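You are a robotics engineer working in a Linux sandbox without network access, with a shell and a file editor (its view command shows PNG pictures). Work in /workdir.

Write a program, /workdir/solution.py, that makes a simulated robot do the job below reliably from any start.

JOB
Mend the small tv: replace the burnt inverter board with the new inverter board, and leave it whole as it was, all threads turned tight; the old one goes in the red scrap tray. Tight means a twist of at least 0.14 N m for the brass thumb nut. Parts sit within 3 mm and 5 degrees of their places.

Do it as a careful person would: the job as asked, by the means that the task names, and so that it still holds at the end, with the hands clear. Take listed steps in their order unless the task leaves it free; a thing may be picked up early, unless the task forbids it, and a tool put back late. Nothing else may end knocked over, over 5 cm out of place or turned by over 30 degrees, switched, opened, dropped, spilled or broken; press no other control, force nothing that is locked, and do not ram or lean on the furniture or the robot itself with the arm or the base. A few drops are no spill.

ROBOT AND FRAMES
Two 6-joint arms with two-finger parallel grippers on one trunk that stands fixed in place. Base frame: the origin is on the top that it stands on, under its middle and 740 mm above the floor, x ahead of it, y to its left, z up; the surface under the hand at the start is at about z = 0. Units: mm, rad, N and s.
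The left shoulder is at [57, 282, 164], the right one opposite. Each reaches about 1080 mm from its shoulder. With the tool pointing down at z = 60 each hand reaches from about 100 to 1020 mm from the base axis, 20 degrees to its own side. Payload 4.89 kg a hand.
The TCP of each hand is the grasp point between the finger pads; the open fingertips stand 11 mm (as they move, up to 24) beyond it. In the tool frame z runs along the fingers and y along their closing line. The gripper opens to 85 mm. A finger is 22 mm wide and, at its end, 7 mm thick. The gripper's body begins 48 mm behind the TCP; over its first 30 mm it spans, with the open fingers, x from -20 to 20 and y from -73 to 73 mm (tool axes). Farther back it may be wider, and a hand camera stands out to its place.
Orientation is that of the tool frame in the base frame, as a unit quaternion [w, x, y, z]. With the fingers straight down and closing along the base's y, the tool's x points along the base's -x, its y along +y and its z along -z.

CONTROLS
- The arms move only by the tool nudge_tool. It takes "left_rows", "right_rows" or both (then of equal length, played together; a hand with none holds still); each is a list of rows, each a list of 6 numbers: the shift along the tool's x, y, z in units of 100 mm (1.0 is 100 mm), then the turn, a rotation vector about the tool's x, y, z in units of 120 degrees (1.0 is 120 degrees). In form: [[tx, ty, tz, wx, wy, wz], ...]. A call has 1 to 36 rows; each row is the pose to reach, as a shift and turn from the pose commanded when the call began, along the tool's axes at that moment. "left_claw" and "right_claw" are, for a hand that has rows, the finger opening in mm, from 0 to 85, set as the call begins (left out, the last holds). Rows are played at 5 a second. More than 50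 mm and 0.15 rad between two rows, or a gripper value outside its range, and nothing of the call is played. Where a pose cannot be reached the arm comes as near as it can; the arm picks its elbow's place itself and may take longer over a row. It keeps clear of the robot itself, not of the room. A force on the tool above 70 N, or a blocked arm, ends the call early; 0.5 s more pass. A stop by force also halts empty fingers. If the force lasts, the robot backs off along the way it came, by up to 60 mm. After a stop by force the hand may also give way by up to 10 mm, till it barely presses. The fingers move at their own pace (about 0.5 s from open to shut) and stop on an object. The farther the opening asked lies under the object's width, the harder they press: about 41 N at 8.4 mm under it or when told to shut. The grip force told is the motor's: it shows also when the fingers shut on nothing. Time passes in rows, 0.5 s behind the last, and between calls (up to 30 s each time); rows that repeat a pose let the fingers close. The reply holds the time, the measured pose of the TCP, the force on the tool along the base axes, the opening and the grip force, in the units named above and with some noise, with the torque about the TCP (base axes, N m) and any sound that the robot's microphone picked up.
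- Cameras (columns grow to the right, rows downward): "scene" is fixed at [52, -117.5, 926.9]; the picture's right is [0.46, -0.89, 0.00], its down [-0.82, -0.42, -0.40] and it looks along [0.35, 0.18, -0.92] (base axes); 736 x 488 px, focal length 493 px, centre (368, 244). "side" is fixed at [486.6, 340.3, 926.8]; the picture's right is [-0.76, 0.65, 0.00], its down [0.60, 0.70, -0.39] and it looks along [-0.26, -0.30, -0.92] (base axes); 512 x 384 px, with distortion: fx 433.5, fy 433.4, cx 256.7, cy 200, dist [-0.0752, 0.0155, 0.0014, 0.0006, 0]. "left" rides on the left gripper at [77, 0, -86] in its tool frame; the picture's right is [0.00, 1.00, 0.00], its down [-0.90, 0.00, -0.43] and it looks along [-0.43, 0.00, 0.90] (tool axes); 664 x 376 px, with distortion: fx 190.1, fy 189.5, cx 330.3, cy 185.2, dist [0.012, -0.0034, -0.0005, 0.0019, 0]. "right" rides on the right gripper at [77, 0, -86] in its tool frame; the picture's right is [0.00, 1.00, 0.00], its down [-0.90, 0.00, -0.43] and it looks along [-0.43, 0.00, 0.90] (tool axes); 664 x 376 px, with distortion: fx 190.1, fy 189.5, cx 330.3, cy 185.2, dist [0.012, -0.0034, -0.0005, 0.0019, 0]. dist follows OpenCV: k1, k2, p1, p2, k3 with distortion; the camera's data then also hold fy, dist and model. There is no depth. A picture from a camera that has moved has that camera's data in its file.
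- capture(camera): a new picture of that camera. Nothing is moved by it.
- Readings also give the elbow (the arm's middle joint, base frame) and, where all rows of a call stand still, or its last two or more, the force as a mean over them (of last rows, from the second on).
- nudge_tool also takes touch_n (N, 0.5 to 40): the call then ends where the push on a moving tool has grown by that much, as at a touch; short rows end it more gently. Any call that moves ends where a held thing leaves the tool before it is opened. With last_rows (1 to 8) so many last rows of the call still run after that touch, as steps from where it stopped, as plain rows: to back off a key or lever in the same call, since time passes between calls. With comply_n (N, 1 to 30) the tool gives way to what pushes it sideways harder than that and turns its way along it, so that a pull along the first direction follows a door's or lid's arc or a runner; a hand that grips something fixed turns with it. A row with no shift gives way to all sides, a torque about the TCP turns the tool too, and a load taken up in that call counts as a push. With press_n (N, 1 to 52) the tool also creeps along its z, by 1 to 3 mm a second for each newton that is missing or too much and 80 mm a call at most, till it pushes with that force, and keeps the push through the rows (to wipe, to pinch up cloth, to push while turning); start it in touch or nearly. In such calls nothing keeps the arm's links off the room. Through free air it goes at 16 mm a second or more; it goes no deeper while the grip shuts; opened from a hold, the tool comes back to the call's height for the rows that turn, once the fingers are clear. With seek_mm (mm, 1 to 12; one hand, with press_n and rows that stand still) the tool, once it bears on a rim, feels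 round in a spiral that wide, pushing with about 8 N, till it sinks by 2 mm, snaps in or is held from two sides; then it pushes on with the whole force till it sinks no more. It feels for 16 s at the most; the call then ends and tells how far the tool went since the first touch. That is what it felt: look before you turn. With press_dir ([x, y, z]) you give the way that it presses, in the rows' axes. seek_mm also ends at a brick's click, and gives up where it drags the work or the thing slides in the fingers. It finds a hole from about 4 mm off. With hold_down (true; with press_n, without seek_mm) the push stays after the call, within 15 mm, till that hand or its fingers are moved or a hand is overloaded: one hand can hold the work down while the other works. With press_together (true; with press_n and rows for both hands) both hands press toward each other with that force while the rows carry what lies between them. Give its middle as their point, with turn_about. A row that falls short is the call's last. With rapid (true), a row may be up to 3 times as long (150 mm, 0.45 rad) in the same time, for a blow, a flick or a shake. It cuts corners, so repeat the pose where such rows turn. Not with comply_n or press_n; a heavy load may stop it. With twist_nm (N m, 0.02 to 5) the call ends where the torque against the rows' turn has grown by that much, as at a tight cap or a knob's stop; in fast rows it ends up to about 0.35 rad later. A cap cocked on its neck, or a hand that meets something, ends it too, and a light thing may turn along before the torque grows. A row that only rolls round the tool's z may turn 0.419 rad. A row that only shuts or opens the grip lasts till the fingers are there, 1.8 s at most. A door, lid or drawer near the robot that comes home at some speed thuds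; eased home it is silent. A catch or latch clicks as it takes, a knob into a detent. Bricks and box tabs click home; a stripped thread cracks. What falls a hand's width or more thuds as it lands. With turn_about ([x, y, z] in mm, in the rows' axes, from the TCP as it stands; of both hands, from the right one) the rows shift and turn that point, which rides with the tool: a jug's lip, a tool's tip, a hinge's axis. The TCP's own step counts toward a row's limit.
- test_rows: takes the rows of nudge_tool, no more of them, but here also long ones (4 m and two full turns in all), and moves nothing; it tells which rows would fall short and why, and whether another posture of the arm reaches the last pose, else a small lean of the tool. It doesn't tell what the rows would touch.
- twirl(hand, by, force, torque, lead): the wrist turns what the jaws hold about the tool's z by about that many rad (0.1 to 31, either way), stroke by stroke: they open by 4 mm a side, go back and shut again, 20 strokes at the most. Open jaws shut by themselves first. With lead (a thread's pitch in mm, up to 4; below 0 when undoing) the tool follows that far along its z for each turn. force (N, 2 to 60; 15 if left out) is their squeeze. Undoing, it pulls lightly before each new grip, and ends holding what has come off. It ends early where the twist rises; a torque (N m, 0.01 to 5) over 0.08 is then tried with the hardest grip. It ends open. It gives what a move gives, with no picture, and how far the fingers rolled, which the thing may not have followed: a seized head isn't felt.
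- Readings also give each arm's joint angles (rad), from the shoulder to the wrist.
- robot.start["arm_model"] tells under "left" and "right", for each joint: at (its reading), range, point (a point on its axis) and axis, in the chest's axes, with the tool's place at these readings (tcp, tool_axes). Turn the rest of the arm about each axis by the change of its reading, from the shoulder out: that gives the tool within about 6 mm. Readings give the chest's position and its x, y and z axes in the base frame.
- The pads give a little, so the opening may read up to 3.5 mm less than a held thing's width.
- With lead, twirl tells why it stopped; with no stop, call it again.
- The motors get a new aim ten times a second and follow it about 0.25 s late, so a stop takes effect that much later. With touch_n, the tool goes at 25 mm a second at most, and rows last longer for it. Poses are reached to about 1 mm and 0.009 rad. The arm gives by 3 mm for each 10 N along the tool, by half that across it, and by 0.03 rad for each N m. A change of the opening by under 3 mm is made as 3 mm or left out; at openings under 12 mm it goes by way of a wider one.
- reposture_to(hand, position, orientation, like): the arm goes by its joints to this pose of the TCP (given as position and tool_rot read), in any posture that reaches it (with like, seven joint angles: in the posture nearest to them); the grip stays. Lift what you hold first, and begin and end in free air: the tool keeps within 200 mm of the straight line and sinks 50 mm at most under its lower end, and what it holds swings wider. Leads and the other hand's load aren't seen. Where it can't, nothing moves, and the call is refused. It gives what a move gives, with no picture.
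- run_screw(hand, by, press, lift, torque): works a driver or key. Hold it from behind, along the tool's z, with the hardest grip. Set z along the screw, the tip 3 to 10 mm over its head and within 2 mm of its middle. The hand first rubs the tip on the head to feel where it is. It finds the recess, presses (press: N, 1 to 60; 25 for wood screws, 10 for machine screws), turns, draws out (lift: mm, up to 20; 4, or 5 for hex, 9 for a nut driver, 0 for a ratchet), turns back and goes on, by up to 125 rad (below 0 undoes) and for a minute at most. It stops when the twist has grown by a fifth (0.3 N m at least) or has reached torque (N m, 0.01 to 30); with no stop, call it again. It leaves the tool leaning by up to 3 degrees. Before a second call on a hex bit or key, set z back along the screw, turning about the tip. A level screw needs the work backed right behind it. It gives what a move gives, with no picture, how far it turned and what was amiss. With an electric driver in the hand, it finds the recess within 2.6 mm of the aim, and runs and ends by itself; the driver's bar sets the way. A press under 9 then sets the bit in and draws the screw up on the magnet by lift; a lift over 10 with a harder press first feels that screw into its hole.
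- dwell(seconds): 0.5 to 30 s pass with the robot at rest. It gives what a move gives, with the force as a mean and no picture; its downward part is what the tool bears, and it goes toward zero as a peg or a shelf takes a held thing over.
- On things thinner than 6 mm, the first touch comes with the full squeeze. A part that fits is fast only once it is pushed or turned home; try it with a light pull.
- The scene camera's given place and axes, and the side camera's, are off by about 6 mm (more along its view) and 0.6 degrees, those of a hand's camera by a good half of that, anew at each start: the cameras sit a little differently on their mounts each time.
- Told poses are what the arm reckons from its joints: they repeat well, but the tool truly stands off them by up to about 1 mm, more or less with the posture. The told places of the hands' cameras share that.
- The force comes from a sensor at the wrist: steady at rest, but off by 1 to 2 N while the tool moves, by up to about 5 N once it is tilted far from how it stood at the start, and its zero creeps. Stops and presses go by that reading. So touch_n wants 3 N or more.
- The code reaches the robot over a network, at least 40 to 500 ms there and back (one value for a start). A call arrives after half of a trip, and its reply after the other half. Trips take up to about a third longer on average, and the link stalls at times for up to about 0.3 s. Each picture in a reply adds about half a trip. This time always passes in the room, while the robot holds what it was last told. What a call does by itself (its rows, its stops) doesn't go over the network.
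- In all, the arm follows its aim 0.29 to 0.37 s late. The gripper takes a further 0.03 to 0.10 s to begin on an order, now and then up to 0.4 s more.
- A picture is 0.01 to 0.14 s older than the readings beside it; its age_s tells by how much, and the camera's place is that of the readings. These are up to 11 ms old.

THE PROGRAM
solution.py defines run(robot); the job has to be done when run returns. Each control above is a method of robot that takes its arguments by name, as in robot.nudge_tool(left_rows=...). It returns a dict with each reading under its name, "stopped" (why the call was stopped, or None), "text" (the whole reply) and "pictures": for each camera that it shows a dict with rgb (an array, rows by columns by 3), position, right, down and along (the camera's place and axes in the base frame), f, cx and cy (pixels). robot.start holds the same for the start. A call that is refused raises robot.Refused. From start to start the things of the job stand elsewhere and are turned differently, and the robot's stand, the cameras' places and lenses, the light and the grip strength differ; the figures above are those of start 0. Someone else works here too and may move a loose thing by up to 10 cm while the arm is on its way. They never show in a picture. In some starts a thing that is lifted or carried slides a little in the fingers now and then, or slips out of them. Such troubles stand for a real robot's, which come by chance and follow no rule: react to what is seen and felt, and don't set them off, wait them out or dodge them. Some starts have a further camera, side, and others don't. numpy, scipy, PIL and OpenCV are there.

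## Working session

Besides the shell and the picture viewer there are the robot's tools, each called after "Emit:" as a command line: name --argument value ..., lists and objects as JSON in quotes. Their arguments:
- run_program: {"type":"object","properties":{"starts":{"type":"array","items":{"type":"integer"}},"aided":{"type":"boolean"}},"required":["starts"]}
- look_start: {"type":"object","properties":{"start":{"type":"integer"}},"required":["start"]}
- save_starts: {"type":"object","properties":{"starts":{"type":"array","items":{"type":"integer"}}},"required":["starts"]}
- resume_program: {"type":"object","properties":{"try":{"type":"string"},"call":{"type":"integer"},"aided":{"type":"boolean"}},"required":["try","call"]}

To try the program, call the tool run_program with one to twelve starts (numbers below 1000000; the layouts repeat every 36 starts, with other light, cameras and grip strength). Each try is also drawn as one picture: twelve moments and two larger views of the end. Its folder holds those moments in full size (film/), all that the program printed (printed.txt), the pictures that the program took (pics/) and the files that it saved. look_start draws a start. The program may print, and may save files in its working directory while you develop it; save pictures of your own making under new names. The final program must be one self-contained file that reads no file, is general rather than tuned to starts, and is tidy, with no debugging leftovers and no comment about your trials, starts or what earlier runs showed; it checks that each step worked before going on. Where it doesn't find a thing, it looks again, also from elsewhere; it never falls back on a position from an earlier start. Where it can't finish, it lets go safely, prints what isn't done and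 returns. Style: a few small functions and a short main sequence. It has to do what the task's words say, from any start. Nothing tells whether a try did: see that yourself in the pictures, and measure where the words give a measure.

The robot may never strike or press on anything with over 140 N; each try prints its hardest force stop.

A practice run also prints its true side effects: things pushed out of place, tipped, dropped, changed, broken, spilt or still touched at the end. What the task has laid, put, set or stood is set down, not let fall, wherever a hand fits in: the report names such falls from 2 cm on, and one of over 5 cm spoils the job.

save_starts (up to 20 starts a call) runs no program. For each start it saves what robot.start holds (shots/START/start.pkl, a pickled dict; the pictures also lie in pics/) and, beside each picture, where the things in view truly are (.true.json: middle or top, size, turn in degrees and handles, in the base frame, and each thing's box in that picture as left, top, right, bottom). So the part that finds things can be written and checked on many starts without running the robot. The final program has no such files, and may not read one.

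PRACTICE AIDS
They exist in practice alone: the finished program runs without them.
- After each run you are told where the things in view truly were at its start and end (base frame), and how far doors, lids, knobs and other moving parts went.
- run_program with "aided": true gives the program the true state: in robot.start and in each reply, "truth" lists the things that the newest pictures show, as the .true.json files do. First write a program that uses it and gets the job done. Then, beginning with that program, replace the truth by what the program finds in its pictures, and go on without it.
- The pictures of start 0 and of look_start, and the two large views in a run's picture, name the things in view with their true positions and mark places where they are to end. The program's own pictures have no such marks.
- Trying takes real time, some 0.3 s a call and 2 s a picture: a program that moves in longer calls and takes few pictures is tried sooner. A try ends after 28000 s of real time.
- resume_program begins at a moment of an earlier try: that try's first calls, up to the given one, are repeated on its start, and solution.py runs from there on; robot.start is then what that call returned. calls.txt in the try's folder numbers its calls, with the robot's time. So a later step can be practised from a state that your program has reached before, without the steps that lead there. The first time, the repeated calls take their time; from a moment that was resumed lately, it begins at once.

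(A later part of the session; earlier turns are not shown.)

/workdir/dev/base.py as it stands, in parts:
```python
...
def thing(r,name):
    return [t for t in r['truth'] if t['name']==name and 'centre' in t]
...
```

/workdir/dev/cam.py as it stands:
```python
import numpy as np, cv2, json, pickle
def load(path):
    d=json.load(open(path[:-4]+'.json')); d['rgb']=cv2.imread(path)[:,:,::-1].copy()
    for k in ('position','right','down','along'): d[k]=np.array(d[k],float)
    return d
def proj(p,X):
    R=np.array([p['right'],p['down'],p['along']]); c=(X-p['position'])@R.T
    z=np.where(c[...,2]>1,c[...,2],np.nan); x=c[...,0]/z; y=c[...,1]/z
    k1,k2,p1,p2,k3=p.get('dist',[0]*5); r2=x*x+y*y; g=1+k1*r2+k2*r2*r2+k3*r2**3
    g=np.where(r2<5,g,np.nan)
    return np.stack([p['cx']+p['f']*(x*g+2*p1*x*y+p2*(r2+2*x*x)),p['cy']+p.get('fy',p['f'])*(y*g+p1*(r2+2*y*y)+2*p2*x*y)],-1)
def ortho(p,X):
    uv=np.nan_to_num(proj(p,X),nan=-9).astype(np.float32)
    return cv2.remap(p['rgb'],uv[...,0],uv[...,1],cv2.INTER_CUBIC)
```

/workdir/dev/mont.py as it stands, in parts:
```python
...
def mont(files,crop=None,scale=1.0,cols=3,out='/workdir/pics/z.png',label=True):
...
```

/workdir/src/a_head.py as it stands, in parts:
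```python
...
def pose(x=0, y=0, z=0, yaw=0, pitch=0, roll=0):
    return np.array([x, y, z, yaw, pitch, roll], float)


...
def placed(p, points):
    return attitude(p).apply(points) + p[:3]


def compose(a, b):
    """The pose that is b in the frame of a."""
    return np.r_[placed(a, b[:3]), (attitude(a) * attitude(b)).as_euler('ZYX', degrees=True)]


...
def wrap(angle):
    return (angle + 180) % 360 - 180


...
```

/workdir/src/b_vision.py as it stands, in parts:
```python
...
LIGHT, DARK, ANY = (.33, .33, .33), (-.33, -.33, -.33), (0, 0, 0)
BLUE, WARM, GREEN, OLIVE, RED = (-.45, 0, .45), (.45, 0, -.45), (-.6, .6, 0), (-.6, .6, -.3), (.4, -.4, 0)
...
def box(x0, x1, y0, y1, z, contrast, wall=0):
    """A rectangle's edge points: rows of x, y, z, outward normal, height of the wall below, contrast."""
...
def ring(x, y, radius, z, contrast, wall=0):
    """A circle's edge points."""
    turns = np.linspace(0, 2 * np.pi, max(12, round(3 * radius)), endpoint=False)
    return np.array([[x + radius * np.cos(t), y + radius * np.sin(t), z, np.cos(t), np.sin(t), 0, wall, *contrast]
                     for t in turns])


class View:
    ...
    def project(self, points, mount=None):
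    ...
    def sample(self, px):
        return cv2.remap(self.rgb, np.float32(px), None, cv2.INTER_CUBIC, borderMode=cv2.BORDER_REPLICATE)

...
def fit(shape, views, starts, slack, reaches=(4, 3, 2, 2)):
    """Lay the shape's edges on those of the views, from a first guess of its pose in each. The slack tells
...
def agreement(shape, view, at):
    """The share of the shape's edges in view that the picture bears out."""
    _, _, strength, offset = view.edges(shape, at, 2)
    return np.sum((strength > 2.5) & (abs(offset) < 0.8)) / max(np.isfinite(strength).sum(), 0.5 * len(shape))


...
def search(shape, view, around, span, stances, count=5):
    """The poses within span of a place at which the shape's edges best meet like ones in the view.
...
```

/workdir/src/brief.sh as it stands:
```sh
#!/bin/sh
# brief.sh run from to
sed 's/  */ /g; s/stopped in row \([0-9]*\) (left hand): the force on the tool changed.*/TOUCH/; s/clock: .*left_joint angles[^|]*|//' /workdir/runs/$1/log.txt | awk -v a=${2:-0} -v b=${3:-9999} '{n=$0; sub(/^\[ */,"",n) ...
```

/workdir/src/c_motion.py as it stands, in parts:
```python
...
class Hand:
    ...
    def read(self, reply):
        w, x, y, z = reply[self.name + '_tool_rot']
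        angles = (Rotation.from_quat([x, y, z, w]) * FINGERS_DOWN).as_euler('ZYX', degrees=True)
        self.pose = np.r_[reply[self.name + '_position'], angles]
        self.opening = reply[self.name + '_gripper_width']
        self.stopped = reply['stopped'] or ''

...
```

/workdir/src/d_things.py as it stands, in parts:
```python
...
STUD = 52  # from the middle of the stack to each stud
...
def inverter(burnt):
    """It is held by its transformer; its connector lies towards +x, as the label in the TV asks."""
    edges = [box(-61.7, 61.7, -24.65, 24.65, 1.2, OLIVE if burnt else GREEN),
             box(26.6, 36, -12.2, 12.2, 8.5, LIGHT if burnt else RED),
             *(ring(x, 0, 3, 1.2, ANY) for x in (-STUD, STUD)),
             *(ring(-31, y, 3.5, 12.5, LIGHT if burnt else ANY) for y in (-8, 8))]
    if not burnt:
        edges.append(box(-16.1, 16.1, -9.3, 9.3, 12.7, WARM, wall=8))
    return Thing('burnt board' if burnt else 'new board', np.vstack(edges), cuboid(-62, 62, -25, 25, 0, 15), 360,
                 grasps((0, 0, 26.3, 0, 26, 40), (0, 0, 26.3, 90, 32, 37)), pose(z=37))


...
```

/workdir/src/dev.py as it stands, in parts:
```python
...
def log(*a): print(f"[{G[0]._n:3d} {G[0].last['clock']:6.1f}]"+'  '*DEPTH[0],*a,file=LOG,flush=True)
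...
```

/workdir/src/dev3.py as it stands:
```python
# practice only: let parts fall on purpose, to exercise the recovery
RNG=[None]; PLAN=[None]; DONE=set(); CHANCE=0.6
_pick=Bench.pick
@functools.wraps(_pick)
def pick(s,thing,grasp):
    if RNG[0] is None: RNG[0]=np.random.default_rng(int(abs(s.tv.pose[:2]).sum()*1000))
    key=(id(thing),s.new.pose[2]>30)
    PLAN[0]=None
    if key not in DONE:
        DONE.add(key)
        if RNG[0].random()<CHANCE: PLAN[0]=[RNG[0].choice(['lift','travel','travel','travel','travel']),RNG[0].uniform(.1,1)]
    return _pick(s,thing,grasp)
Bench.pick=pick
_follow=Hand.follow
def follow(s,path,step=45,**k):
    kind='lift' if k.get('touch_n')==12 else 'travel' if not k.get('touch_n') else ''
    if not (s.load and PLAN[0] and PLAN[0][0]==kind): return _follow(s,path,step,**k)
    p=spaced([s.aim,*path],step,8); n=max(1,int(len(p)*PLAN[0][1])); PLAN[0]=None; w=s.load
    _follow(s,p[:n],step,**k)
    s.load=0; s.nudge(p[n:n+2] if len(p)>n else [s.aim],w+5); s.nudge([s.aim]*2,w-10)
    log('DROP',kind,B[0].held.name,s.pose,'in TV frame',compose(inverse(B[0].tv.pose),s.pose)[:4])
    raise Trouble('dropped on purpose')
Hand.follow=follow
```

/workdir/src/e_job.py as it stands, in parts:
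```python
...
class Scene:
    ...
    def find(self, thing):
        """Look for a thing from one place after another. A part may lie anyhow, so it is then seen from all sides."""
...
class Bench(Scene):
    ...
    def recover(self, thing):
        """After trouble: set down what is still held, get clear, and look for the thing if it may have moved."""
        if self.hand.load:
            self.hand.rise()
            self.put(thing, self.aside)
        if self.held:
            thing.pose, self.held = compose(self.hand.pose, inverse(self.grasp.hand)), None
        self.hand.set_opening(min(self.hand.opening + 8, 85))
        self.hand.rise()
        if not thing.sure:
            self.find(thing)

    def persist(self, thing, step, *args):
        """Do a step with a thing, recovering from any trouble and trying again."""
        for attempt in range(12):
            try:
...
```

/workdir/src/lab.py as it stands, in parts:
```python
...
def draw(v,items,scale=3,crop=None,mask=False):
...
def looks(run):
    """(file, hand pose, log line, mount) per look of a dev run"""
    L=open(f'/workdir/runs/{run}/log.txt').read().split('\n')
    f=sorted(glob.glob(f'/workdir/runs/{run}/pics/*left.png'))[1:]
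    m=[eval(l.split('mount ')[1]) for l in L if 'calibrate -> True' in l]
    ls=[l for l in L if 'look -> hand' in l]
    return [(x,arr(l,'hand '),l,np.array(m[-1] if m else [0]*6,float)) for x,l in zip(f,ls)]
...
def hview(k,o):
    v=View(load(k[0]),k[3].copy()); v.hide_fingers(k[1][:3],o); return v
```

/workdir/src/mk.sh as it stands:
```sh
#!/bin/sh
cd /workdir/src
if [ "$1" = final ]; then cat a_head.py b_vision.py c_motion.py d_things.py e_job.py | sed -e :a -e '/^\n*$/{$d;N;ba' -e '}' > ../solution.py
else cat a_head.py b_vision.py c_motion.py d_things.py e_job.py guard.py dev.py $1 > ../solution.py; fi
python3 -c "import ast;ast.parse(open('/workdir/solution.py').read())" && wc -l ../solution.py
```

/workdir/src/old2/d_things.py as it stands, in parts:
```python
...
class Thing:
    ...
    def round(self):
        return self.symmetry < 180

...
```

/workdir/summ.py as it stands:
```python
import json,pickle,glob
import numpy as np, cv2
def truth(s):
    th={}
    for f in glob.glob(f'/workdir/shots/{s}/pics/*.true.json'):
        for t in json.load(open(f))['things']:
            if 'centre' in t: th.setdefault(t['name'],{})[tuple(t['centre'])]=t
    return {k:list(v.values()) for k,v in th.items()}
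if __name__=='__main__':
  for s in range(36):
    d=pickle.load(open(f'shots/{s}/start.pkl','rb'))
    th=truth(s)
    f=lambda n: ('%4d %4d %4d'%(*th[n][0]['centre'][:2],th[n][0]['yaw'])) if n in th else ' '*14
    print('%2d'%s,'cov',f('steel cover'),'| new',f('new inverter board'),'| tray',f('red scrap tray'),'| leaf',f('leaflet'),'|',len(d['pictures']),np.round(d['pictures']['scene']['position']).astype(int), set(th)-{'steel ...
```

```bash
cd /workdir/src; W=200 ./brief.sh 022_start66 170 275; echo; W=200 ./brief.sh 022_start74 120 175
```

```text
[170 557.1] grip -> 26 26.0
[171 559.9] put burnt board[ 236.6 -121.6 37. -76.6 0. 0. ] in_tray 
[176 570.0] seen_in_hand -> burnt board [264.2 344.6 79.7 -17.7 1.4 -0. ] moved [-0.5 -0.8 0.7 -0.1 1.1 0. ] agree 0.81 true [263, 345, 87] -18 tilt 0
[176 570.0] seen_as_before -> scrap tray [266.3 342.6 0. 162.4 0. 0. ] agree [0.94] true [267, 343, 13] 162 tilt 0
[176 570.0] hover -> [266.3 342.6 4. -17.6 0. 0. ]
[178 576.4] lower -> 0.6 at [272.2 341.4 33. -17.6 19.1 0.1] F [0.7, -0.5, -0.6]
[181 579.2] seen_as_before -> burnt board [265.9 342.8 4. -17.6 0. 0. ] agree [0.96] true [266, 344, 11] -18 tilt 0
[181 579.2] bring new board[ 318.8 149.7 0. -167.7 0. 0. ] on_studs 
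[183 579.2] choose_grasp -> G[ 0. 0. 26.3 0. 0. 0. ] on_studs
[183 579.2] pick new board[ 318.8 149.7 0. -167.7 0. 0. ] G[ 0. 0. 26.3 0. 0. 0. ] 
[185 591.2] seen_as_before -> new board [ 319.1 149.9 0. -167.7 0. 0. ] agree [0.83] true [319, 151, 7] -168 tilt 0
[187 597.5] come_down_on -> 0.2 at [ 319.9 149.6 26.4 -167.4 0. -0.1]
[188 598.6] grip -> 26 26.0
[189 603.4] put new board[ 319.1 149.9 0. -167.7 0. 0. ] on_studs 
[192 611.2] seen_in_hand -> new board [ 236.4 -122.7 81.6 -77.2 -0.9 0.1] moved [ 1.5 0.2 -1. -0.3 -0.8 -0. ] agree 0.74 true [236, -122, 90] -77 tilt 0
[192 611.2] seen_as_before -> TV [ 236.5 -121.5 0. -76.7 0. 0. ] agree [0.94] true [285, -109, 32] -77 tilt 0
[192 611.2] hover -> [ 236.5 -121.5 37. -76.7 0. 0. ]
[194 616.4] lower -> -1.0 at [ 235.5 -120.1 63.6 -76.4 0.4 0.1] F [-0.3, 0.4, 1.0]
[197 618.6] seen_as_before -> new board [ 236. -121.2 37. 103.5 0. 0. ] agree [0.75] true [236, -121, 44] -76 tilt 0
[197 618.6] !! put Trouble the new board did not stay at its place
[197 618.6] recover new board[ 236. -121.2 37. 103.5 0. 0. ] 
[199 621.1] bring new board[ 236. -121.2 37. 103.5 0. 0. ] on_studs 
[201 621.1] choose_grasp -> G[ 0. 0. 26.3 90. 0. 0. ] aside
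[201 621.1] pick new board[ 236. -121.2 37. 103.5 0. 0. ] G[ 0. 0. 26.3 90. 0. 0. ] 
[203 624.2] seen_as_before -> new board [ 236. -121.6 37. -76.3 0. 0. ] agree [0.73] true [236, -121, 44] -76 tilt 0
[203 624.2] !! come_down_on Trouble the new board was not where it had been
[203 624.2] recover new board[ 236. -121.6 37. -76.3 0. 0. ] 
[205 626.7] bring new board[ 236. -121.6 37. -76.3 0. 0. ] on_studs 
[207 626.7] choose_grasp -> G[ 0. 0. 26.3 90. 0. 0. ] aside
[207 626.7] pick new board[ 236. -121.6 37. -76.3 0. 0. ] G[ 0. 0. 26.3 90. 0. 0. ] 
[209 632.0] seen_as_before -> TV [ 236.4 -121.8 0. -76.7 0. 0. ] agree [0.86] true [285, -109, 32] -77 tilt 0
[211 636.8] come_down_on -> 3.0 at [ 236. -121.9 66.3 13.6 0.1 0.1]
[212 637.8] grip -> 32 31.9
[213 640.6] put new board[ 236. -121.8 37. -76.4 0. 0. ] aside 
[216 647.9] seen_in_hand -> new board [281.7 168.8 77. -25.8 0.7 -0.1] moved [ 0.1 -0.5 -0.8 0.4 0.5 -0. ] agree 0.80 true [282, 169, 85] -26 tilt 0
[216 647.9] hover -> [282. 169.1 0. -26.2 0. 0. ]
[218 653.9] lower -> 0.2 at [282. 169.7 30.3 63.3 0.2 -0.5] F [-0.2, 0.5, 0.2]
[221 656.8] seen_as_before -> new board [281.5 169.1 0. -26.6 0. 0. ] agree [0.84] true [282, 170, 7] -27 tilt 0
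[223 656.8] choose_grasp -> G[ 0. 0. 26.3 0. 0. 0. ] on_studs
[223 656.8] pick new board[281.5 169.1 0. -26.6 0. 0. ] G[ 0. 0. 26.3 0. 0. 0. ] 
[225 660.5] seen_as_before -> new board [282.1 169.1 0. -26.6 0. 0. ] agree [0.88] true [282, 170, 7] -27 tilt 0
[227 666.8] come_down_on -> 0.1 at [282.5 169.4 26.4 -26.3 -0. -0.1]
[228 667.8] grip -> 26 26.0
[229 672.6] put new board[282.1 169.1 0. -26.6 0. 0. ] on_studs 
[232 679.9] seen_in_hand -> new board [ 235.9 -121.7 79.4 -76.9 -0.4 0.1] moved [ 0.2 0.4 -0.7 0. -0.8 -0. ] agree 0.77 true [235, -121, 87] -77 tilt 0
[232 679.9] seen_as_before -> TV [ 236.8 -121.6 0. -76.6 0. 0. ] agree [0.94] true [285, -109, 32] -77 tilt 0
[232 679.9] hover -> [ 236.8 -121.6 37. -76.6 0. 0. ]
[234 684.8] lower -> -0.5 at [ 236.2 -122.1 63.6 -76.8 0.8 0.1] F [-0.7, 0.4, 0.2]
[237 687.0] seen_as_before -> new board [ 236.2 -121.7 37. -76.9 0. 0. ] agree [0.74] true [236, -121, 44] -77 tilt 0
[237 687.0] bring insulating frame[156.4 113.9 0. 40.6 0. 0. ] on_studs 
[239 687.0] choose_grasp -> G[ 0. 0. 22.8 0. 0. 0. ] on_studs
[239 687.0] pick insulating frame[156.4 113.9 0. 40.6 0. 0. ] G[ 0. 0. 22.8 0. 0. 0. ] 
[241 698.3] seen_as_before -> insulating frame [156.5 114. 0. 40.6 0. 0. ] agree [0.91] true [157, 115, 8] 41 tilt 0
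[243 704.8] come_down_on -> 0.3 at [156.2 113.7 23.9 40.4 0.1 -0.1]
[244 705.8] grip -> 50 39.5
[244 705.8] !! pick Trouble the insulating frame did not come up with the fingers
[244 705.8] recover insulating frame[156.5 114. 0. 40.6 0. 0. ] 
[246 708.8] find insulating frame[156.5 114. 0. 40.6 0. 0. ] 
[258 732.7] examined -> insulating frame None true [236, 171, 8] 39 tilt 0
[270 769.7] examined -> insulating frame [ 236.1 170.1 -0.5 -141. -0. -0.2] agree [0.81, 0.84, 0.93] true [236, 171, 8] 39 tilt 0
[270 769.7] bring insulating frame[236.1 170.1 -0.5 39. 0. 0.2] on_studs 
[272 769.7] choose_grasp -> G[-35. 0. 22.8 0. 0. 0. ] aside
[272 769.7] pick insulating frame[236.1 170.1 -0.5 39. 0. 0.2] G[-35. 0. 22.8 0. 0. 0. ] 
[274 783.2] seen_as_before -> insulating frame [236.4 170.2 -0.5 39.2 0. 0.2] agree [0.96] true [236, 171, 8] 39 tilt 0

[120 593.8] lower -> 0.3 at [401.7 167.5 35.8 92.3 -1.1 -0.1] F [0.2, -0.4, 0.7]
[123 596.6] seen_as_before -> burnt board [400.9 168. 4. 91.9 0. 0. ] agree [0.94] true [402, 168, 11] 92 tilt 0
[123 596.6] bring new board[138.5 198.7 0. 117.1 0. 0. ] on_studs 
[131 596.6] choose_grasp -> G[ -5.5 0. 28.7 180. 20. 0. ] aside
[131 596.6] pick new board[138.5 198.7 0. 117.1 0. 0. ] G[ -5.5 0. 28.7 180. 20. 0. ] 
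[133 612.4] seen_as_before -> new board [137.6 197.6 0. 117.1 0. 0. ] agree [0.88] true [138, 198, 7] 117 tilt 0
[135 618.7] come_down_on -> 0.1 at [140.2 192.9 28.8 -62.9 20. -0.1]
[136 619.8] grip -> 26 26.0
[137 624.4] put new board[137.6 197.6 0. 117.1 0. 0. ] aside 
[139 626.1] SLIP [142.9 178.1 66. -82.6 20. -0.1] 16.0 stopped in row 5 (left hand): the held thing left the tool; the commanded pose i
[139 626.1] !! hover Trouble a part slipped out of the fingers
[139 626.1] recover new board[137.6 197.6 0. 117.1 0. 0. ] 
[141 628.5] find new board[142.1 183.5 37.3 97.4 0. 0.1] 
[153 652.9] examined -> new board [138.6 193.6 -0.2 110.8 -0.1 -0.2] agree [0.84, 0.89, 0.86] true [139, 194, 7] 111 tilt 0
[153 652.9] bring new board[138.6 193.6 -0.2 110.8 -0.1 -0.2] on_studs 
[161 652.9] choose_grasp -> G[ -5.5 0. 28.7 180. 20. 0. ] aside
[161 652.9] pick new board[138.6 193.6 -0.2 110.8 -0.1 -0.2] G[ -5.5 0. 28.7 180. 20. 0. ] 
[163 667.2] seen_as_before -> new board [138. 193.8 -0.2 110.7 -0.1 -0.2] agree [0.9] true [139, 194, 7] 111 tilt 0
[165 673.6] come_down_on -> 0.1 at [140.1 188.4 28. -69.4 19.7 0.2]
[166 674.6] grip -> 26 26.0
[167 679.3] put new board[138. 193.8 -0.2 110.7 -0.1 -0.2] aside 
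[170 682.8] seen_in_hand -> new board [153.3 145.3 78.4 45. -1.1 0.1] moved [-1.1 0.6 -0.6 0.1 -1.1 -0. ] agree 0.77 true [154, 146, 87] 45 tilt 0
[170 682.8] hover -> [154.4 145.8 0. 45. 0. 0. ]
[172 689.0] lower -> -0.4 at [ 151.9 142.5 29.1 -135. 18.8 -0.2] F [0.4, -0.1, 0.1]
[175 692.0] seen_as_before -> new board [154.5 146.2 0. 44.9 0. 0. ] agree [0.85] true [155, 146, 7] 45 tilt 0
```

```bash
cd /workdir/src; cat > t30.py <<'E'
from lab import *
def board_looks(run,name):
    L=open(f'/workdir/runs/{run}/log.txt').read().split('\n'); K=looks(run); n=0; out=[]
    for l in L:
        if 'look -> hand' in l: n+=1
        m=re.search(r'seen_as_before -> '+name+r' (\[.*?\]) agree \[([^,]*)\] true (\[.*?\]) (\S+)',l)
        if m and n<=len(K):
            p=np.array(m[1][1:-1].split(),float); p[3]=p[3] if abs(wrap(p[3]-float(m[4])))<90 else p[3]+180
            out.append((K[n-1],p,float(re.search(r'open (\S+)',K[n-1][2])[1])))
    return out
if __name__=='__main__':
  ims=[]
  for run in sorted(r for r in os.listdir('/workdir/runs') if r.startswith('022')):
    for k,p,o in board_looks(run,'new board'):
        v=hview(k,o); th=inverter(False)
        a=fit(th.shape,[v],[p],(20,20,8,8)); b=fit(th.shape,[v],[compose(p,pose(yaw=180))],(20,20,8,8))
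        print(run[-2:],p[2],round(float(agreement(th.shape,v,a)),2),round(float(agreement(th.shape,v,b)),2))
        if run[-2:] in ('66','70','73') and len(ims)<9:
            u=v.project(p[:3]).astype(int); ims.append(draw(v,[(th.shape,a)],2.5,(u[0]-100,u[1]-70,u[0]+100,u[1]+70)))
  mont(ims,cols=3)
E
python3 t30.py
```

```text
64 0.0 0.91 0.82
64 0.0 0.88 0.82
64 0.0 0.9 0.81
64 37.0 0.84 0.77
65 0.0 0.9 0.83
65 37.0 0.86 0.77
66 0.0 0.83 0.78
66 37.0 0.72 0.74
66 37.0 0.74 0.66
66 0.0 0.85 0.72
66 0.0 0.89 0.83
66 37.0 0.73 0.72
67 0.0 0.93 0.84
67 37.0 0.8 0.78
68 0.0 0.91 0.79
68 0.0 0.92 0.77
68 0.0 0.9 0.82
68 37.0 0.81 0.73
69 0.0 0.92 0.79
69 0.0 0.92 0.83
69 0.0 0.89 0.84
69 37.0 0.84 0.78
70 0.0 0.87 0.8
70 37.0 0.85 0.77
71 0.0 0.88 0.81
71 37.0 0.88 0.8
72 0.0 0.89 0.82
72 37.0 0.88 0.83
73 0.0 0.88 0.81
73 37.0 0.83 0.74
74 0.0 0.88 0.83
74 -0.2 0.89 0.82
74 0.0 0.85 0.8
74 0.0 0.9 0.82
74 37.0 0.84 0.74
75 0.0 0.9 0.83
75 0.0 0.9 0.82
75 0.0 0.86 0.8
75 37.0 0.83 0.77
```

View /workdir/pics/z.png

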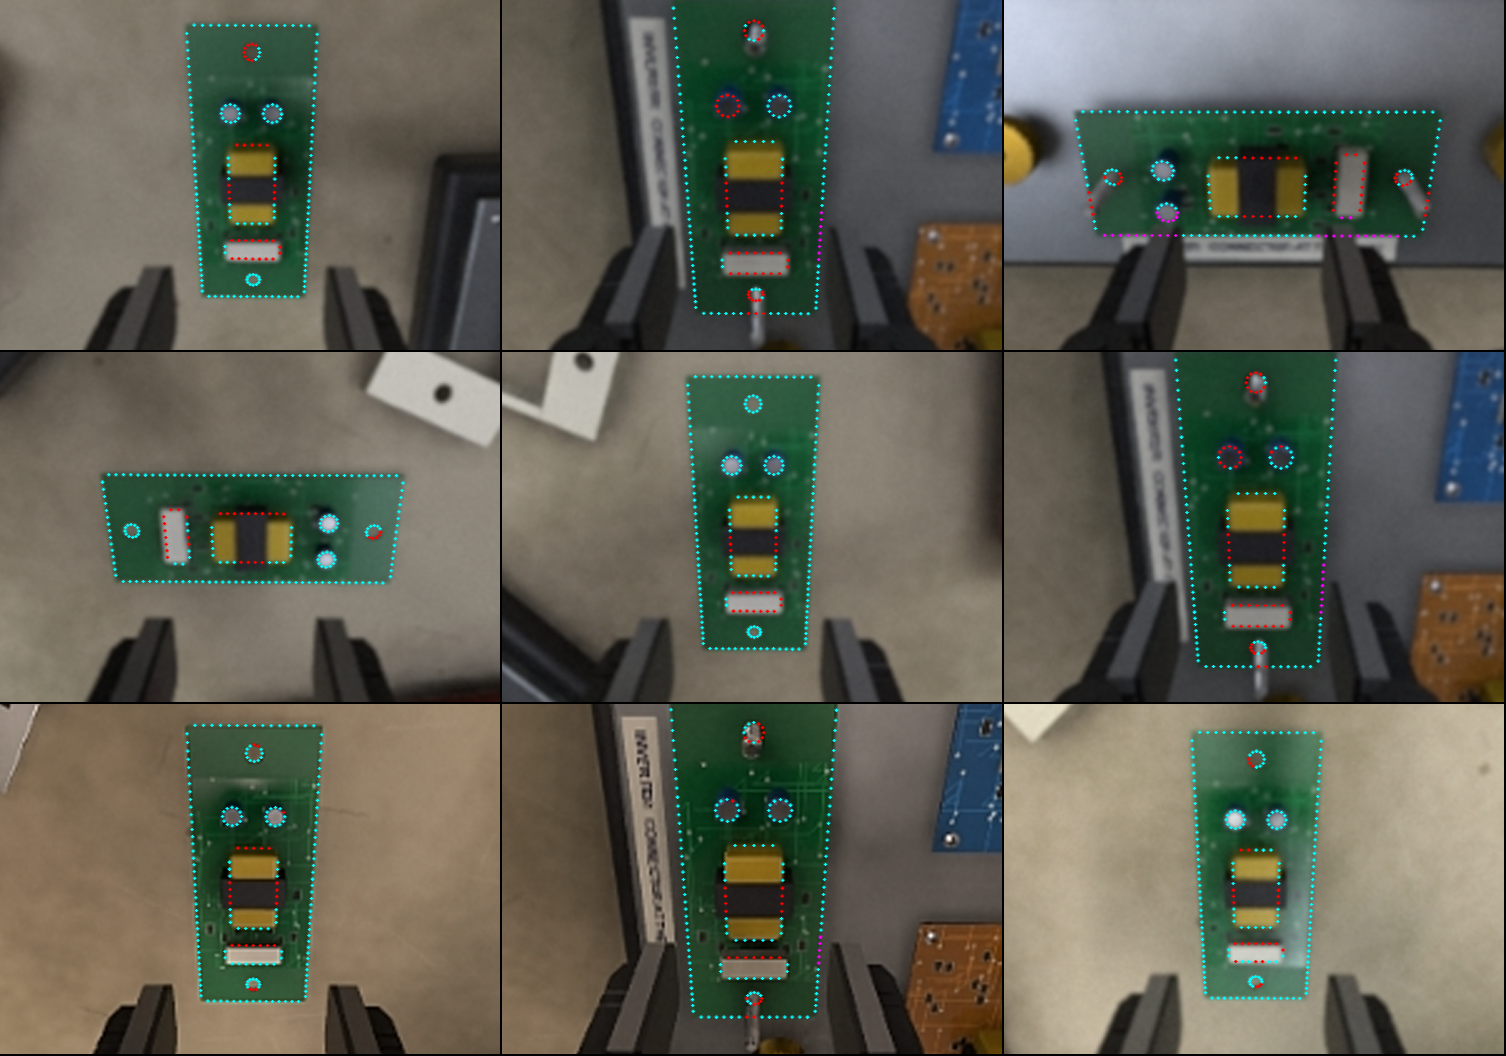

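```bash
cd /workdir/src; cat > t31.py <<'E'
from t30 import *
data=[(hview(k,o),p) for run in sorted(r for r in os.listdir('/workdir/runs') if r.startswith('022')) for k,p,o in board_looks(run,'new board')]
def shape(con,z=8.5,wall=0,xs=(26.6,36),y=12.2):
    return np.vstack([box(-61.7, 61.7, -24.65, 24.65, 1.2, GREEN), box(*xs, -y, y, z, con,wall), *(ring(x, 0, 3, 1.2, ANY) for x in (-STUD, STUD)),
             *(ring(-31, y, 3.5, 12.5, ANY) for y in (-8, 8)),box(-16.1, 16.1, -9.3, 9.3, 12.7, WARM, wall=8)])
for name,s in dict(red=shape(RED),light=shape(LIGHT),lightwall=shape(LIGHT,wall=7),redwall=shape(RED,wall=7),l2=shape(LIGHT,xs=(26.6,35.5),y=12),l3=shape(LIGHT,xs=(27,36),y=12,z=8)).items():
    m=[]
    for v,p in data:
        a=fit(s,[v],[p],(20,20,8,8)); b=fit(s,[v],[compose(p,pose(yaw=180))],(20,20,8,8))
        m.append((agreement(s,v,a),agreement(s,v,b)))
    m=np.array(m); d=m[:,0]-m[:,1]; print(name,m.mean(0),d.min(),d.mean())
r=[]
pad=np.array([(x,y,8.5) for x in (29,31,33) for y in range(-10,11,2)],float)
for v,p in data:
    f=lambda q: np.median(v.sample(v.project(placed(q,pad))[None])[0,:,0])
    r.append((f(p),f(compose(p,pose(yaw=180)))))
print(np.array(r).T.round())
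E
python3 t31.py
```

```text
red [0.86 0.79] -0.015151515151515138 0.07370333029168112
light [0.89 0.79] 0.03883495145631066 0.10337840735931046
lightwall [0.87 0.79] 0.03422550376865097 0.08400325513475404
redwall [0.86 0.79] -0.005050505050505083 0.07528516646141344
l2 [0.88 0.79] 0.03398058252427183 0.08757025994575755
l3 [0.89 0.79] 0.04432651386966102 0.10555962037513703
[[133. 238. 182. 170. 184. 161. 172. 135. 113. 162. 165. 138. 190. 169. 224. 183. 200. 130. 174. 177. 169. 171. 178. 129. 174. 130. 213. 158. 203. 154. 120. 124. 161.
  156. 116. 217. 170. 180. 123.]
 [ 78.  69.  70.  42.  62.  46.  49.  31.  50.  78.  64.  34.  75.  46. 159. 169.  72.  37. 154.  60.  56.  41.  36.  37.  47.  36.  59.  46.  83.  35.  39.  28.  36.
   39.  27.  49.  54.  71.  32.]]
```

```bash
cd /workdir/src; python3 - <<'E'
s=open('d_things.py').read()
s=s.replace("box(26.6, 36, -12.2, 12.2, 8.5, LIGHT if burnt else RED)","box(27, 36, -12, 12, 8, LIGHT)")
open('d_things.py','w').write(s)
s=open('e_job.py').read()
s=s.replace('''        if not thing.sure:
            self.find(thing)
''','''        if not thing.sure:
            before = thing.pose
            self.find(thing)
            if np.linalg.norm(before[:2] - thing.pose[:2]) > 30:
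                thing.tried.clear()
''')
open('e_job.py','w').write(s)
E
./mk.sh dev3.py
```

```text
1232 ../solution.py
```

Emit:
run_program --starts '[76,77,78,79,80,81,82,83,84,85,86,87]' --aided true

```text
start 76: the program ran to its end; ended at 1809 s after 533 calls; force stops 0; side effects: none; picture: runs/023_start76/film.png
truly, at the start (base frame, mm): small television middle [192.0, -2.0, 32.0], turned -95.0 degrees; new inverter board middle [-46.0, 160.0, 7.0], turned 73.0 degrees; insulating frame middle [142.0, 3.0, 46.0], turned -95.0 degrees; steel cover middle [142.0, 3.0, 59.0], turned -95.0 degrees; brass thumb nut middle [147.0, 55.0, 61.0], turned -95.0 degrees; brass thumb nut middle [138.0, -49.0, 61.0], turned -95.0 degrees; red scrap tray top [277.0, 360.0, 4.0], turned -98.0 degrees; leaflet middle [469.0, 131.0, 133.0], turned -88.0 degrees; red scrap tray middle [277.0, 360.0, 13.0], turned -98.0 degrees
truly, at the end (base frame, mm): small television middle [190.0, 0.0, 32.0], turned -96.0 degrees; new inverter board middle [141.0, 5.0, 44.0], turned -95.0 degrees; insulating frame middle [141.0, 5.0, 46.0], turned -96.0 degrees; steel cover middle [141.0, 6.0, 59.0], turned -96.0 degrees; brass thumb nut middle [146.0, 57.0, 61.0], turned -132.0 degrees; brass thumb nut middle [135.0, -47.0, 61.0], turned -23.0 degrees; burnt inverter board middle [298.0, 357.0, 11.0], turned -97.0 degrees; red scrap tray top [277.0, 360.0, 4.0], turned -98.0 degrees; leaflet middle [469.0, 131.0, 133.0], turned -88.0 degrees
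The TV is mended.
clock 1808.9 real 1658

start 77: the program ran to its end; ended at 666 s after 162 calls; force stops 0; side effects: none; picture: runs/023_start77/film.png
truly, at the start (base frame, mm): small television middle [200.0, -96.0, 32.0], turned -80.0 degrees; new inverter board middle [-83.0, 266.0, 7.0], turned -21.0 degrees; insulating frame middle [150.0, -105.0, 46.0], turned -80.0 degrees; steel cover middle [150.0, -105.0, 59.0], turned -80.0 degrees; brass thumb nut middle [141.0, -53.0, 61.0], turned -80.0 degrees; brass thumb nut middle [160.0, -156.0, 61.0], turned -80.0 degrees; red scrap tray top [227.0, 224.0, 4.0], turned -66.0 degrees; leaflet middle [468.0, 65.0, 133.0], turned -90.0 degrees; red scrap tray middle [227.0, 224.0, 13.0], turned -66.0 degrees
truly, at the end (base frame, mm): small television middle [198.0, -95.0, 32.0], turned -80.0 degrees; new inverter board middle [-83.0, 266.0, 7.0], turned -21.0 degrees; insulating frame middle [150.0, -103.0, 46.0], turned -80.0 degrees; steel cover middle [117.0, 81.0, 18.0], turned 10.0 degrees; brass thumb nut middle [145.0, -14.0, 37.0], turned -12.0 degrees; brass thumb nut middle [175.0, -190.0, 37.0], turned 73.0 degrees; burnt inverter board middle [150.0, -103.0, 44.0], turned -80.0 degrees; red scrap tray top [227.0, 224.0, 4.0], turned -66.0 degrees; red scrap tray middle [227.0, 224.0, 13.0], turned -66.0 degrees; leaflet middle [468.0, 65.0, 133.0], turned -90.0 degrees
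Stopped: row 21 steps farther than a row can; nothing moved. Not done: taking off the steel cover; taking off the insulating frame; putting the burnt board in the tray; mounting the new board; mounting the insulating frame; mounting the steel cover; fastening a thumb nut; fastening a thumb nut.
clock 666.4 real 689

start 78: the program ran to its end; ended at 1768 s after 547 calls; force stops 0; side effects: none; picture: runs/023_start78/film.png
truly, at the start (base frame, mm): small television middle [245.0, -158.0, 32.0], turned -66.0 degrees; new inverter board middle [154.0, 212.0, 7.0], turned -43.0 degrees; insulating frame middle [199.0, -178.0, 46.0], turned -66.0 degrees; steel cover middle [199.0, -178.0, 59.0], turned -66.0 degrees; brass thumb nut middle [178.0, -131.0, 61.0], turned -66.0 degrees; brass thumb nut middle [221.0, -226.0, 61.0], turned -66.0 degrees; red scrap tray top [384.0, 269.0, 4.0], turned -90.0 degrees; leaflet middle [589.0, -81.0, 133.0], turned -101.0 degrees; red scrap tray middle [384.0, 269.0, 13.0], turned -90.0 degrees
truly, at the end (base frame, mm): small television middle [243.0, -157.0, 32.0], turned -66.0 degrees; new inverter board middle [198.0, -178.0, 44.0], turned -66.0 degrees; insulating frame middle [198.0, -178.0, 46.0], turned -66.0 degrees; steel cover middle [197.0, -177.0, 59.0], turned -66.0 degrees; brass thumb nut middle [177.0, -130.0, 61.0], turned -152.0 degrees; brass thumb nut middle [219.0, -225.0, 61.0], turned -53.0 degrees; burnt inverter board middle [383.0, 269.0, 11.0], turned -90.0 degrees; red scrap tray top [384.0, 269.0, 4.0], turned -90.0 degrees; leaflet middle [589.0, -81.0, 133.0], turned -101.0 degrees
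The TV is mended.
clock 1767.9 real 1679

start 79: the program ran to its end; ended at 1562 s after 507 calls; force stops 0; side effects: none; picture: runs/023_start79/film.png
truly, at the start (base frame, mm): small television middle [286.0, -107.0, 32.0], turned -124.0 degrees; new inverter board middle [192.0, 216.0, 7.0], turned 96.0 degrees; insulating frame middle [245.0, -79.0, 46.0], turned -124.0 degrees; steel cover middle [245.0, -79.0, 59.0], turned -124.0 degrees; brass thumb nut middle [275.0, -36.0, 61.0], turned -124.0 degrees; brass thumb nut middle [216.0, -122.0, 61.0], turned -124.0 degrees; red scrap tray top [355.0, 274.0, 4.0], turned 120.0 degrees; leaflet middle [588.0, -27.0, 133.0], turned -90.0 degrees; red scrap tray middle [355.0, 274.0, 13.0], turned 120.0 degrees
truly, at the end (base frame, mm): small television middle [285.0, -105.0, 32.0], turned -125.0 degrees; new inverter board middle [243.0, -78.0, 44.0], turned -125.0 degrees; insulating frame middle [244.0, -78.0, 46.0], turned -125.0 degrees; steel cover middle [244.0, -77.0, 59.0], turned -126.0 degrees; brass thumb nut middle [273.0, -34.0, 61.0], turned -169.0 degrees; brass thumb nut middle [214.0, -120.0, 61.0], turned -145.0 degrees; burnt inverter board middle [356.0, 274.0, 11.0], turned -60.0 degrees; red scrap tray top [355.0, 274.0, 4.0], turned 120.0 degrees; leaflet middle [588.0, -27.0, 133.0], turned -90.0 degrees
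The TV is mended.
clock 1562.1 real 1507

start 80: the program ran to its end; ended at 2013 s after 557 calls; force stops 0; side effects: none; picture: runs/023_start80/film.png
truly, at the start (base frame, mm): small television middle [206.0, -142.0, 32.0], turned -95.0 degrees; new inverter board middle [110.0, 87.0, 7.0], turned 0.0 degrees; insulating frame middle [156.0, -137.0, 46.0], turned -95.0 degrees; steel cover middle [156.0, -137.0, 59.0], turned -95.0 degrees; brass thumb nut middle [161.0, -85.0, 61.0], turned -95.0 degrees; brass thumb nut middle [152.0, -189.0, 61.0], turned -95.0 degrees; red scrap tray top [350.0, 248.0, 4.0], turned -115.0 degrees; leaflet middle [522.0, -119.0, 133.0], turned -104.0 degrees; red scrap tray middle [350.0, 248.0, 13.0], turned -115.0 degrees
truly, at the end (base frame, mm): small television middle [205.0, -140.0, 32.0], turned -96.0 degrees; new inverter board middle [155.0, -134.0, 44.0], turned -96.0 degrees; insulating frame middle [156.0, -135.0, 46.0], turned -96.0 degrees; steel cover middle [155.0, -135.0, 59.0], turned -96.0 degrees; brass thumb nut middle [160.0, -83.0, 61.0], turned -55.0 degrees; brass thumb nut middle [150.0, -187.0, 61.0], turned 132.0 degrees; burnt inverter board middle [350.0, 249.0, 11.0], turned 65.0 degrees; red scrap tray top [350.0, 248.0, 4.0], turned -115.0 degrees; leaflet middle [522.0, -119.0, 133.0], turned -104.0 degrees
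The TV is mended.
clock 2013.0 real 1886

start 81: the program ran to its end; ended at 3868 s after 2045 calls; force stops 0; side effects: iv nut1 is still touched; picture: runs/023_start81/film.png
truly, at the start (base frame, mm): small television middle [214.0, -123.0, 32.0], turned -76.0 degrees; new inverter board middle [44.0, 247.0, 7.0], turned -112.0 degrees; insulating frame middle [165.0, -135.0, 46.0], turned -76.0 degrees; steel cover middle [165.0, -135.0, 59.0], turned -76.0 degrees; brass thumb nut middle [153.0, -85.0, 61.0], turned -76.0 degrees; brass thumb nut middle [177.0, -186.0, 61.0], turned -76.0 degrees; burnt inverter board middle [165.0, -135.0, 44.0], turned -76.0 degrees; red scrap tray top [280.0, 243.0, 4.0], turned -90.0 degrees; leaflet middle [478.0, -14.0, 133.0], turned -93.0 degrees; red scrap tray middle [280.0, 243.0, 13.0], turned -90.0 degrees
truly, at the end (base frame, mm): small television middle [213.0, -122.0, 32.0], turned -76.0 degrees; new inverter board middle [164.0, -135.0, 44.0], turned -76.0 degrees; insulating frame middle [164.0, -134.0, 46.0], turned -77.0 degrees; steel cover middle [164.0, -134.0, 59.0], turned -76.0 degrees; brass thumb nut middle [152.0, -84.0, 61.0], turned 35.0 degrees; brass thumb nut middle [-40.0, 148.0, 89.0], turned 27.0 degrees; burnt inverter board middle [280.0, 242.0, 11.0], turned -90.0 degrees; red scrap tray top [280.0, 243.0, 4.0], turned -90.0 degrees; red scrap tray middle [280.0, 243.0, 13.0], turned -90.0 degrees
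EXIT budget
clock 3868.2 real 3302

start 82: the program ran to its end; ended at 1856 s after 594 calls; force stops 0; side effects: none; picture: runs/023_start82/film.png
truly, at the start (base frame, mm): small television middle [227.0, -102.0, 32.0], turned -73.0 degrees; new inverter board middle [240.0, 173.0, 7.0], turned 107.0 degrees; insulating frame middle [179.0, -116.0, 46.0], turned -73.0 degrees; steel cover middle [179.0, -116.0, 59.0], turned -73.0 degrees; brass thumb nut middle [164.0, -66.0, 61.0], turned -73.0 degrees; brass thumb nut middle [194.0, -166.0, 61.0], turned -73.0 degrees; red scrap tray top [405.0, 236.0, 4.0], turned -111.0 degrees; leaflet middle [546.0, -191.0, 133.0], turned -98.0 degrees; red scrap tray middle [405.0, 236.0, 13.0], turned -111.0 degrees
truly, at the end (base frame, mm): small television middle [225.0, -101.0, 32.0], turned -74.0 degrees; new inverter board middle [177.0, -115.0, 44.0], turned -74.0 degrees; insulating frame middle [177.0, -115.0, 46.0], turned -74.0 degrees; steel cover middle [177.0, -115.0, 59.0], turned -74.0 degrees; brass thumb nut middle [162.0, -65.0, 61.0], turned 179.0 degrees; brass thumb nut middle [191.0, -165.0, 61.0], turned -59.0 degrees; burnt inverter board middle [407.0, 237.0, 11.0], turned 69.0 degrees; red scrap tray top [405.0, 236.0, 4.0], turned -111.0 degrees; leaflet middle [546.0, -191.0, 133.0], turned -98.0 degrees
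The TV is mended.
clock 1855.7 real 1794

start 83: the program ran to its end; ended at 1650 s after 530 calls; force stops 0; side effects: none; picture: runs/023_start83/film.png
truly, at the start (base frame, mm): small television middle [254.0, -195.0, 32.0], turned -21.0 degrees; new inverter board middle [127.0, 170.0, 7.0], turned 34.0 degrees; insulating frame middle [236.0, -241.0, 46.0], turned -21.0 degrees; steel cover middle [236.0, -241.0, 59.0], turned -21.0 degrees; brass thumb nut middle [187.0, -223.0, 61.0], turned -21.0 degrees; brass thumb nut middle [284.0, -260.0, 61.0], turned -21.0 degrees; burnt inverter board middle [236.0, -241.0, 44.0], turned -21.0 degrees; red scrap tray top [366.0, 186.0, 4.0], turned -36.0 degrees; leaflet middle [619.0, -83.0, 133.0], turned -90.0 degrees; red scrap tray middle [366.0, 186.0, 13.0], turned -36.0 degrees
truly, at the end (base frame, mm): small television middle [253.0, -193.0, 32.0], turned -21.0 degrees; new inverter board middle [236.0, -240.0, 44.0], turned -21.0 degrees; insulating frame middle [235.0, -240.0, 46.0], turned -21.0 degrees; steel cover middle [235.0, -240.0, 59.0], turned -21.0 degrees; brass thumb nut middle [187.0, -221.0, 61.0], turned -117.0 degrees; brass thumb nut middle [284.0, -259.0, 61.0], turned -87.0 degrees; burnt inverter board middle [366.0, 186.0, 11.0], turned -36.0 degrees; red scrap tray top [366.0, 186.0, 4.0], turned -36.0 degrees; leaflet middle [619.0, -83.0, 133.0], turned -90.0 degrees
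The TV is mended.
clock 1649.8 real 1619

start 84: the program ran to its end; ended at 1577 s after 462 calls; force stops 0; side effects: none; picture: runs/023_start84/film.png
truly, at the start (base frame, mm): small television middle [287.0, -159.0, 32.0], turned -107.0 degrees; new inverter board middle [79.0, 131.0, 7.0], turned 45.0 degrees; insulating frame middle [239.0, -145.0, 46.0], turned -107.0 degrees; steel cover middle [239.0, -145.0, 59.0], turned -107.0 degrees; brass thumb nut middle [254.0, -95.0, 61.0], turned -107.0 degrees; brass thumb nut middle [224.0, -195.0, 61.0], turned -107.0 degrees; burnt inverter board middle [239.0, -145.0, 44.0], turned -107.0 degrees; red scrap tray top [343.0, 169.0, 4.0], turned -112.0 degrees; leaflet middle [580.0, -30.0, 133.0], turned -90.0 degrees; red scrap tray middle [343.0, 169.0, 13.0], turned -112.0 degrees
truly, at the end (base frame, mm): small television middle [285.0, -157.0, 32.0], turned -107.0 degrees; new inverter board middle [237.0, -143.0, 44.0], turned -107.0 degrees; insulating frame middle [237.0, -143.0, 46.0], turned -107.0 degrees; steel cover middle [237.0, -143.0, 59.0], turned -107.0 degrees; brass thumb nut middle [252.0, -93.0, 61.0], turned -138.0 degrees; brass thumb nut middle [222.0, -192.0, 61.0], turned -2.0 degrees; burnt inverter board middle [343.0, 170.0, 11.0], turned 67.0 degrees; red scrap tray top [343.0, 169.0, 4.0], turned -112.0 degrees; leaflet middle [580.0, -30.0, 133.0], turned -90.0 degrees
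The TV is mended.
clock 1576.4 real 1573

start 85: the program ran to its end; ended at 1300 s after 360 calls; force stops 0; side effects: none; picture: runs/023_start85/film.png
truly, at the start (base frame, mm): small television middle [262.0, -129.0, 32.0], turned -116.0 degrees; new inverter board middle [145.0, 147.0, 7.0], turned -177.0 degrees; insulating frame middle [217.0, -107.0, 46.0], turned -116.0 degrees; steel cover middle [217.0, -107.0, 59.0], turned -116.0 degrees; brass thumb nut middle [240.0, -60.0, 61.0], turned -116.0 degrees; brass thumb nut middle [194.0, -154.0, 61.0], turned -116.0 degrees; burnt inverter board middle [217.0, -107.0, 44.0], turned -116.0 degrees; red scrap tray top [350.0, 236.0, 4.0], turned -60.0 degrees; leaflet middle [605.0, -69.0, 133.0], turned -95.0 degrees; red scrap tray middle [350.0, 236.0, 13.0], turned -60.0 degrees
truly, at the end (base frame, mm): small television middle [261.0, -127.0, 32.0], turned -116.0 degrees; new inverter board middle [216.0, -105.0, 44.0], turned -116.0 degrees; insulating frame middle [216.0, -106.0, 46.0], turned -116.0 degrees; steel cover middle [217.0, -106.0, 59.0], turned -116.0 degrees; brass thumb nut middle [239.0, -59.0, 61.0], turned -116.0 degrees; brass thumb nut middle [193.0, -152.0, 61.0], turned -17.0 degrees; burnt inverter board middle [353.0, 238.0, 11.0], turned -58.0 degrees; red scrap tray top [352.0, 238.0, 4.0], turned -58.0 degrees; leaflet middle [605.0, -69.0, 133.0], turned -95.0 degrees
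The TV is mended.
clock 1300.0 real 1220

start 86: the program ran to its end; ended at 2007 s after 666 calls; force stops 0; side effects: none; picture: runs/023_start86/film.png
truly, at the start (base frame, mm): small television middle [265.0, -171.0, 32.0], turned -71.0 degrees; new inverter board middle [133.0, 105.0, 7.0], turned 154.0 degrees; insulating frame middle [218.0, -187.0, 46.0], turned -71.0 degrees; steel cover middle [218.0, -187.0, 59.0], turned -71.0 degrees; brass thumb nut middle [201.0, -138.0, 61.0], turned -71.0 degrees; brass thumb nut middle [236.0, -236.0, 61.0], turned -71.0 degrees; burnt inverter board middle [218.0, -187.0, 44.0], turned -71.0 degrees; red scrap tray top [418.0, 238.0, 4.0], turned -63.0 degrees; leaflet middle [546.0, -161.0, 133.0], turned -87.0 degrees; red scrap tray middle [418.0, 238.0, 13.0], turned -63.0 degrees
truly, at the end (base frame, mm): small television middle [265.0, -169.0, 32.0], turned -71.0 degrees; new inverter board middle [218.0, -186.0, 44.0], turned -71.0 degrees; insulating frame middle [218.0, -186.0, 46.0], turned -71.0 degrees; steel cover middle [218.0, -185.0, 59.0], turned -71.0 degrees; brass thumb nut middle [200.0, -137.0, 61.0], turned -99.0 degrees; brass thumb nut middle [234.0, -235.0, 61.0], turned -91.0 degrees; burnt inverter board middle [419.0, 238.0, 11.0], turned 117.0 degrees; red scrap tray top [418.0, 238.0, 4.0], turned -63.0 degrees; leaflet middle [546.0, -161.0, 133.0], turned -87.0 degrees
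The TV is mended.
clock 2007.2 real 1899

start 87: the program ran to its end; ended at 1833 s after 589 calls; force stops 0; side effects: none; picture: runs/023_start87/film.png
truly, at the start (base frame, mm): small television middle [274.0, -157.0, 32.0], turned -137.0 degrees; new inverter board middle [152.0, 229.0, 7.0], turned -17.0 degrees; insulating frame middle [240.0, -120.0, 46.0], turned -137.0 degrees; steel cover middle [240.0, -120.0, 59.0], turned -137.0 degrees; brass thumb nut middle [278.0, -85.0, 61.0], turned -137.0 degrees; brass thumb nut middle [201.0, -155.0, 61.0], turned -137.0 degrees; red scrap tray top [363.0, 243.0, 4.0], turned -73.0 degrees; leaflet middle [613.0, 57.0, 133.0], turned -91.0 degrees; red scrap tray middle [363.0, 243.0, 13.0], turned -73.0 degrees
truly, at the end (base frame, mm): small television middle [272.0, -155.0, 32.0], turned -138.0 degrees; new inverter board middle [239.0, -118.0, 44.0], turned -138.0 degrees; insulating frame middle [239.0, -119.0, 46.0], turned -138.0 degrees; steel cover middle [239.0, -118.0, 59.0], turned -138.0 degrees; brass thumb nut middle [277.0, -83.0, 61.0], turned -54.0 degrees; brass thumb nut middle [200.0, -153.0, 61.0], turned -130.0 degrees; burnt inverter board middle [364.0, 243.0, 11.0], turned 107.0 degrees; red scrap tray top [363.0, 243.0, 4.0], turned -73.0 degrees
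The TV is mended.
clock 1832.5 real 1669
```

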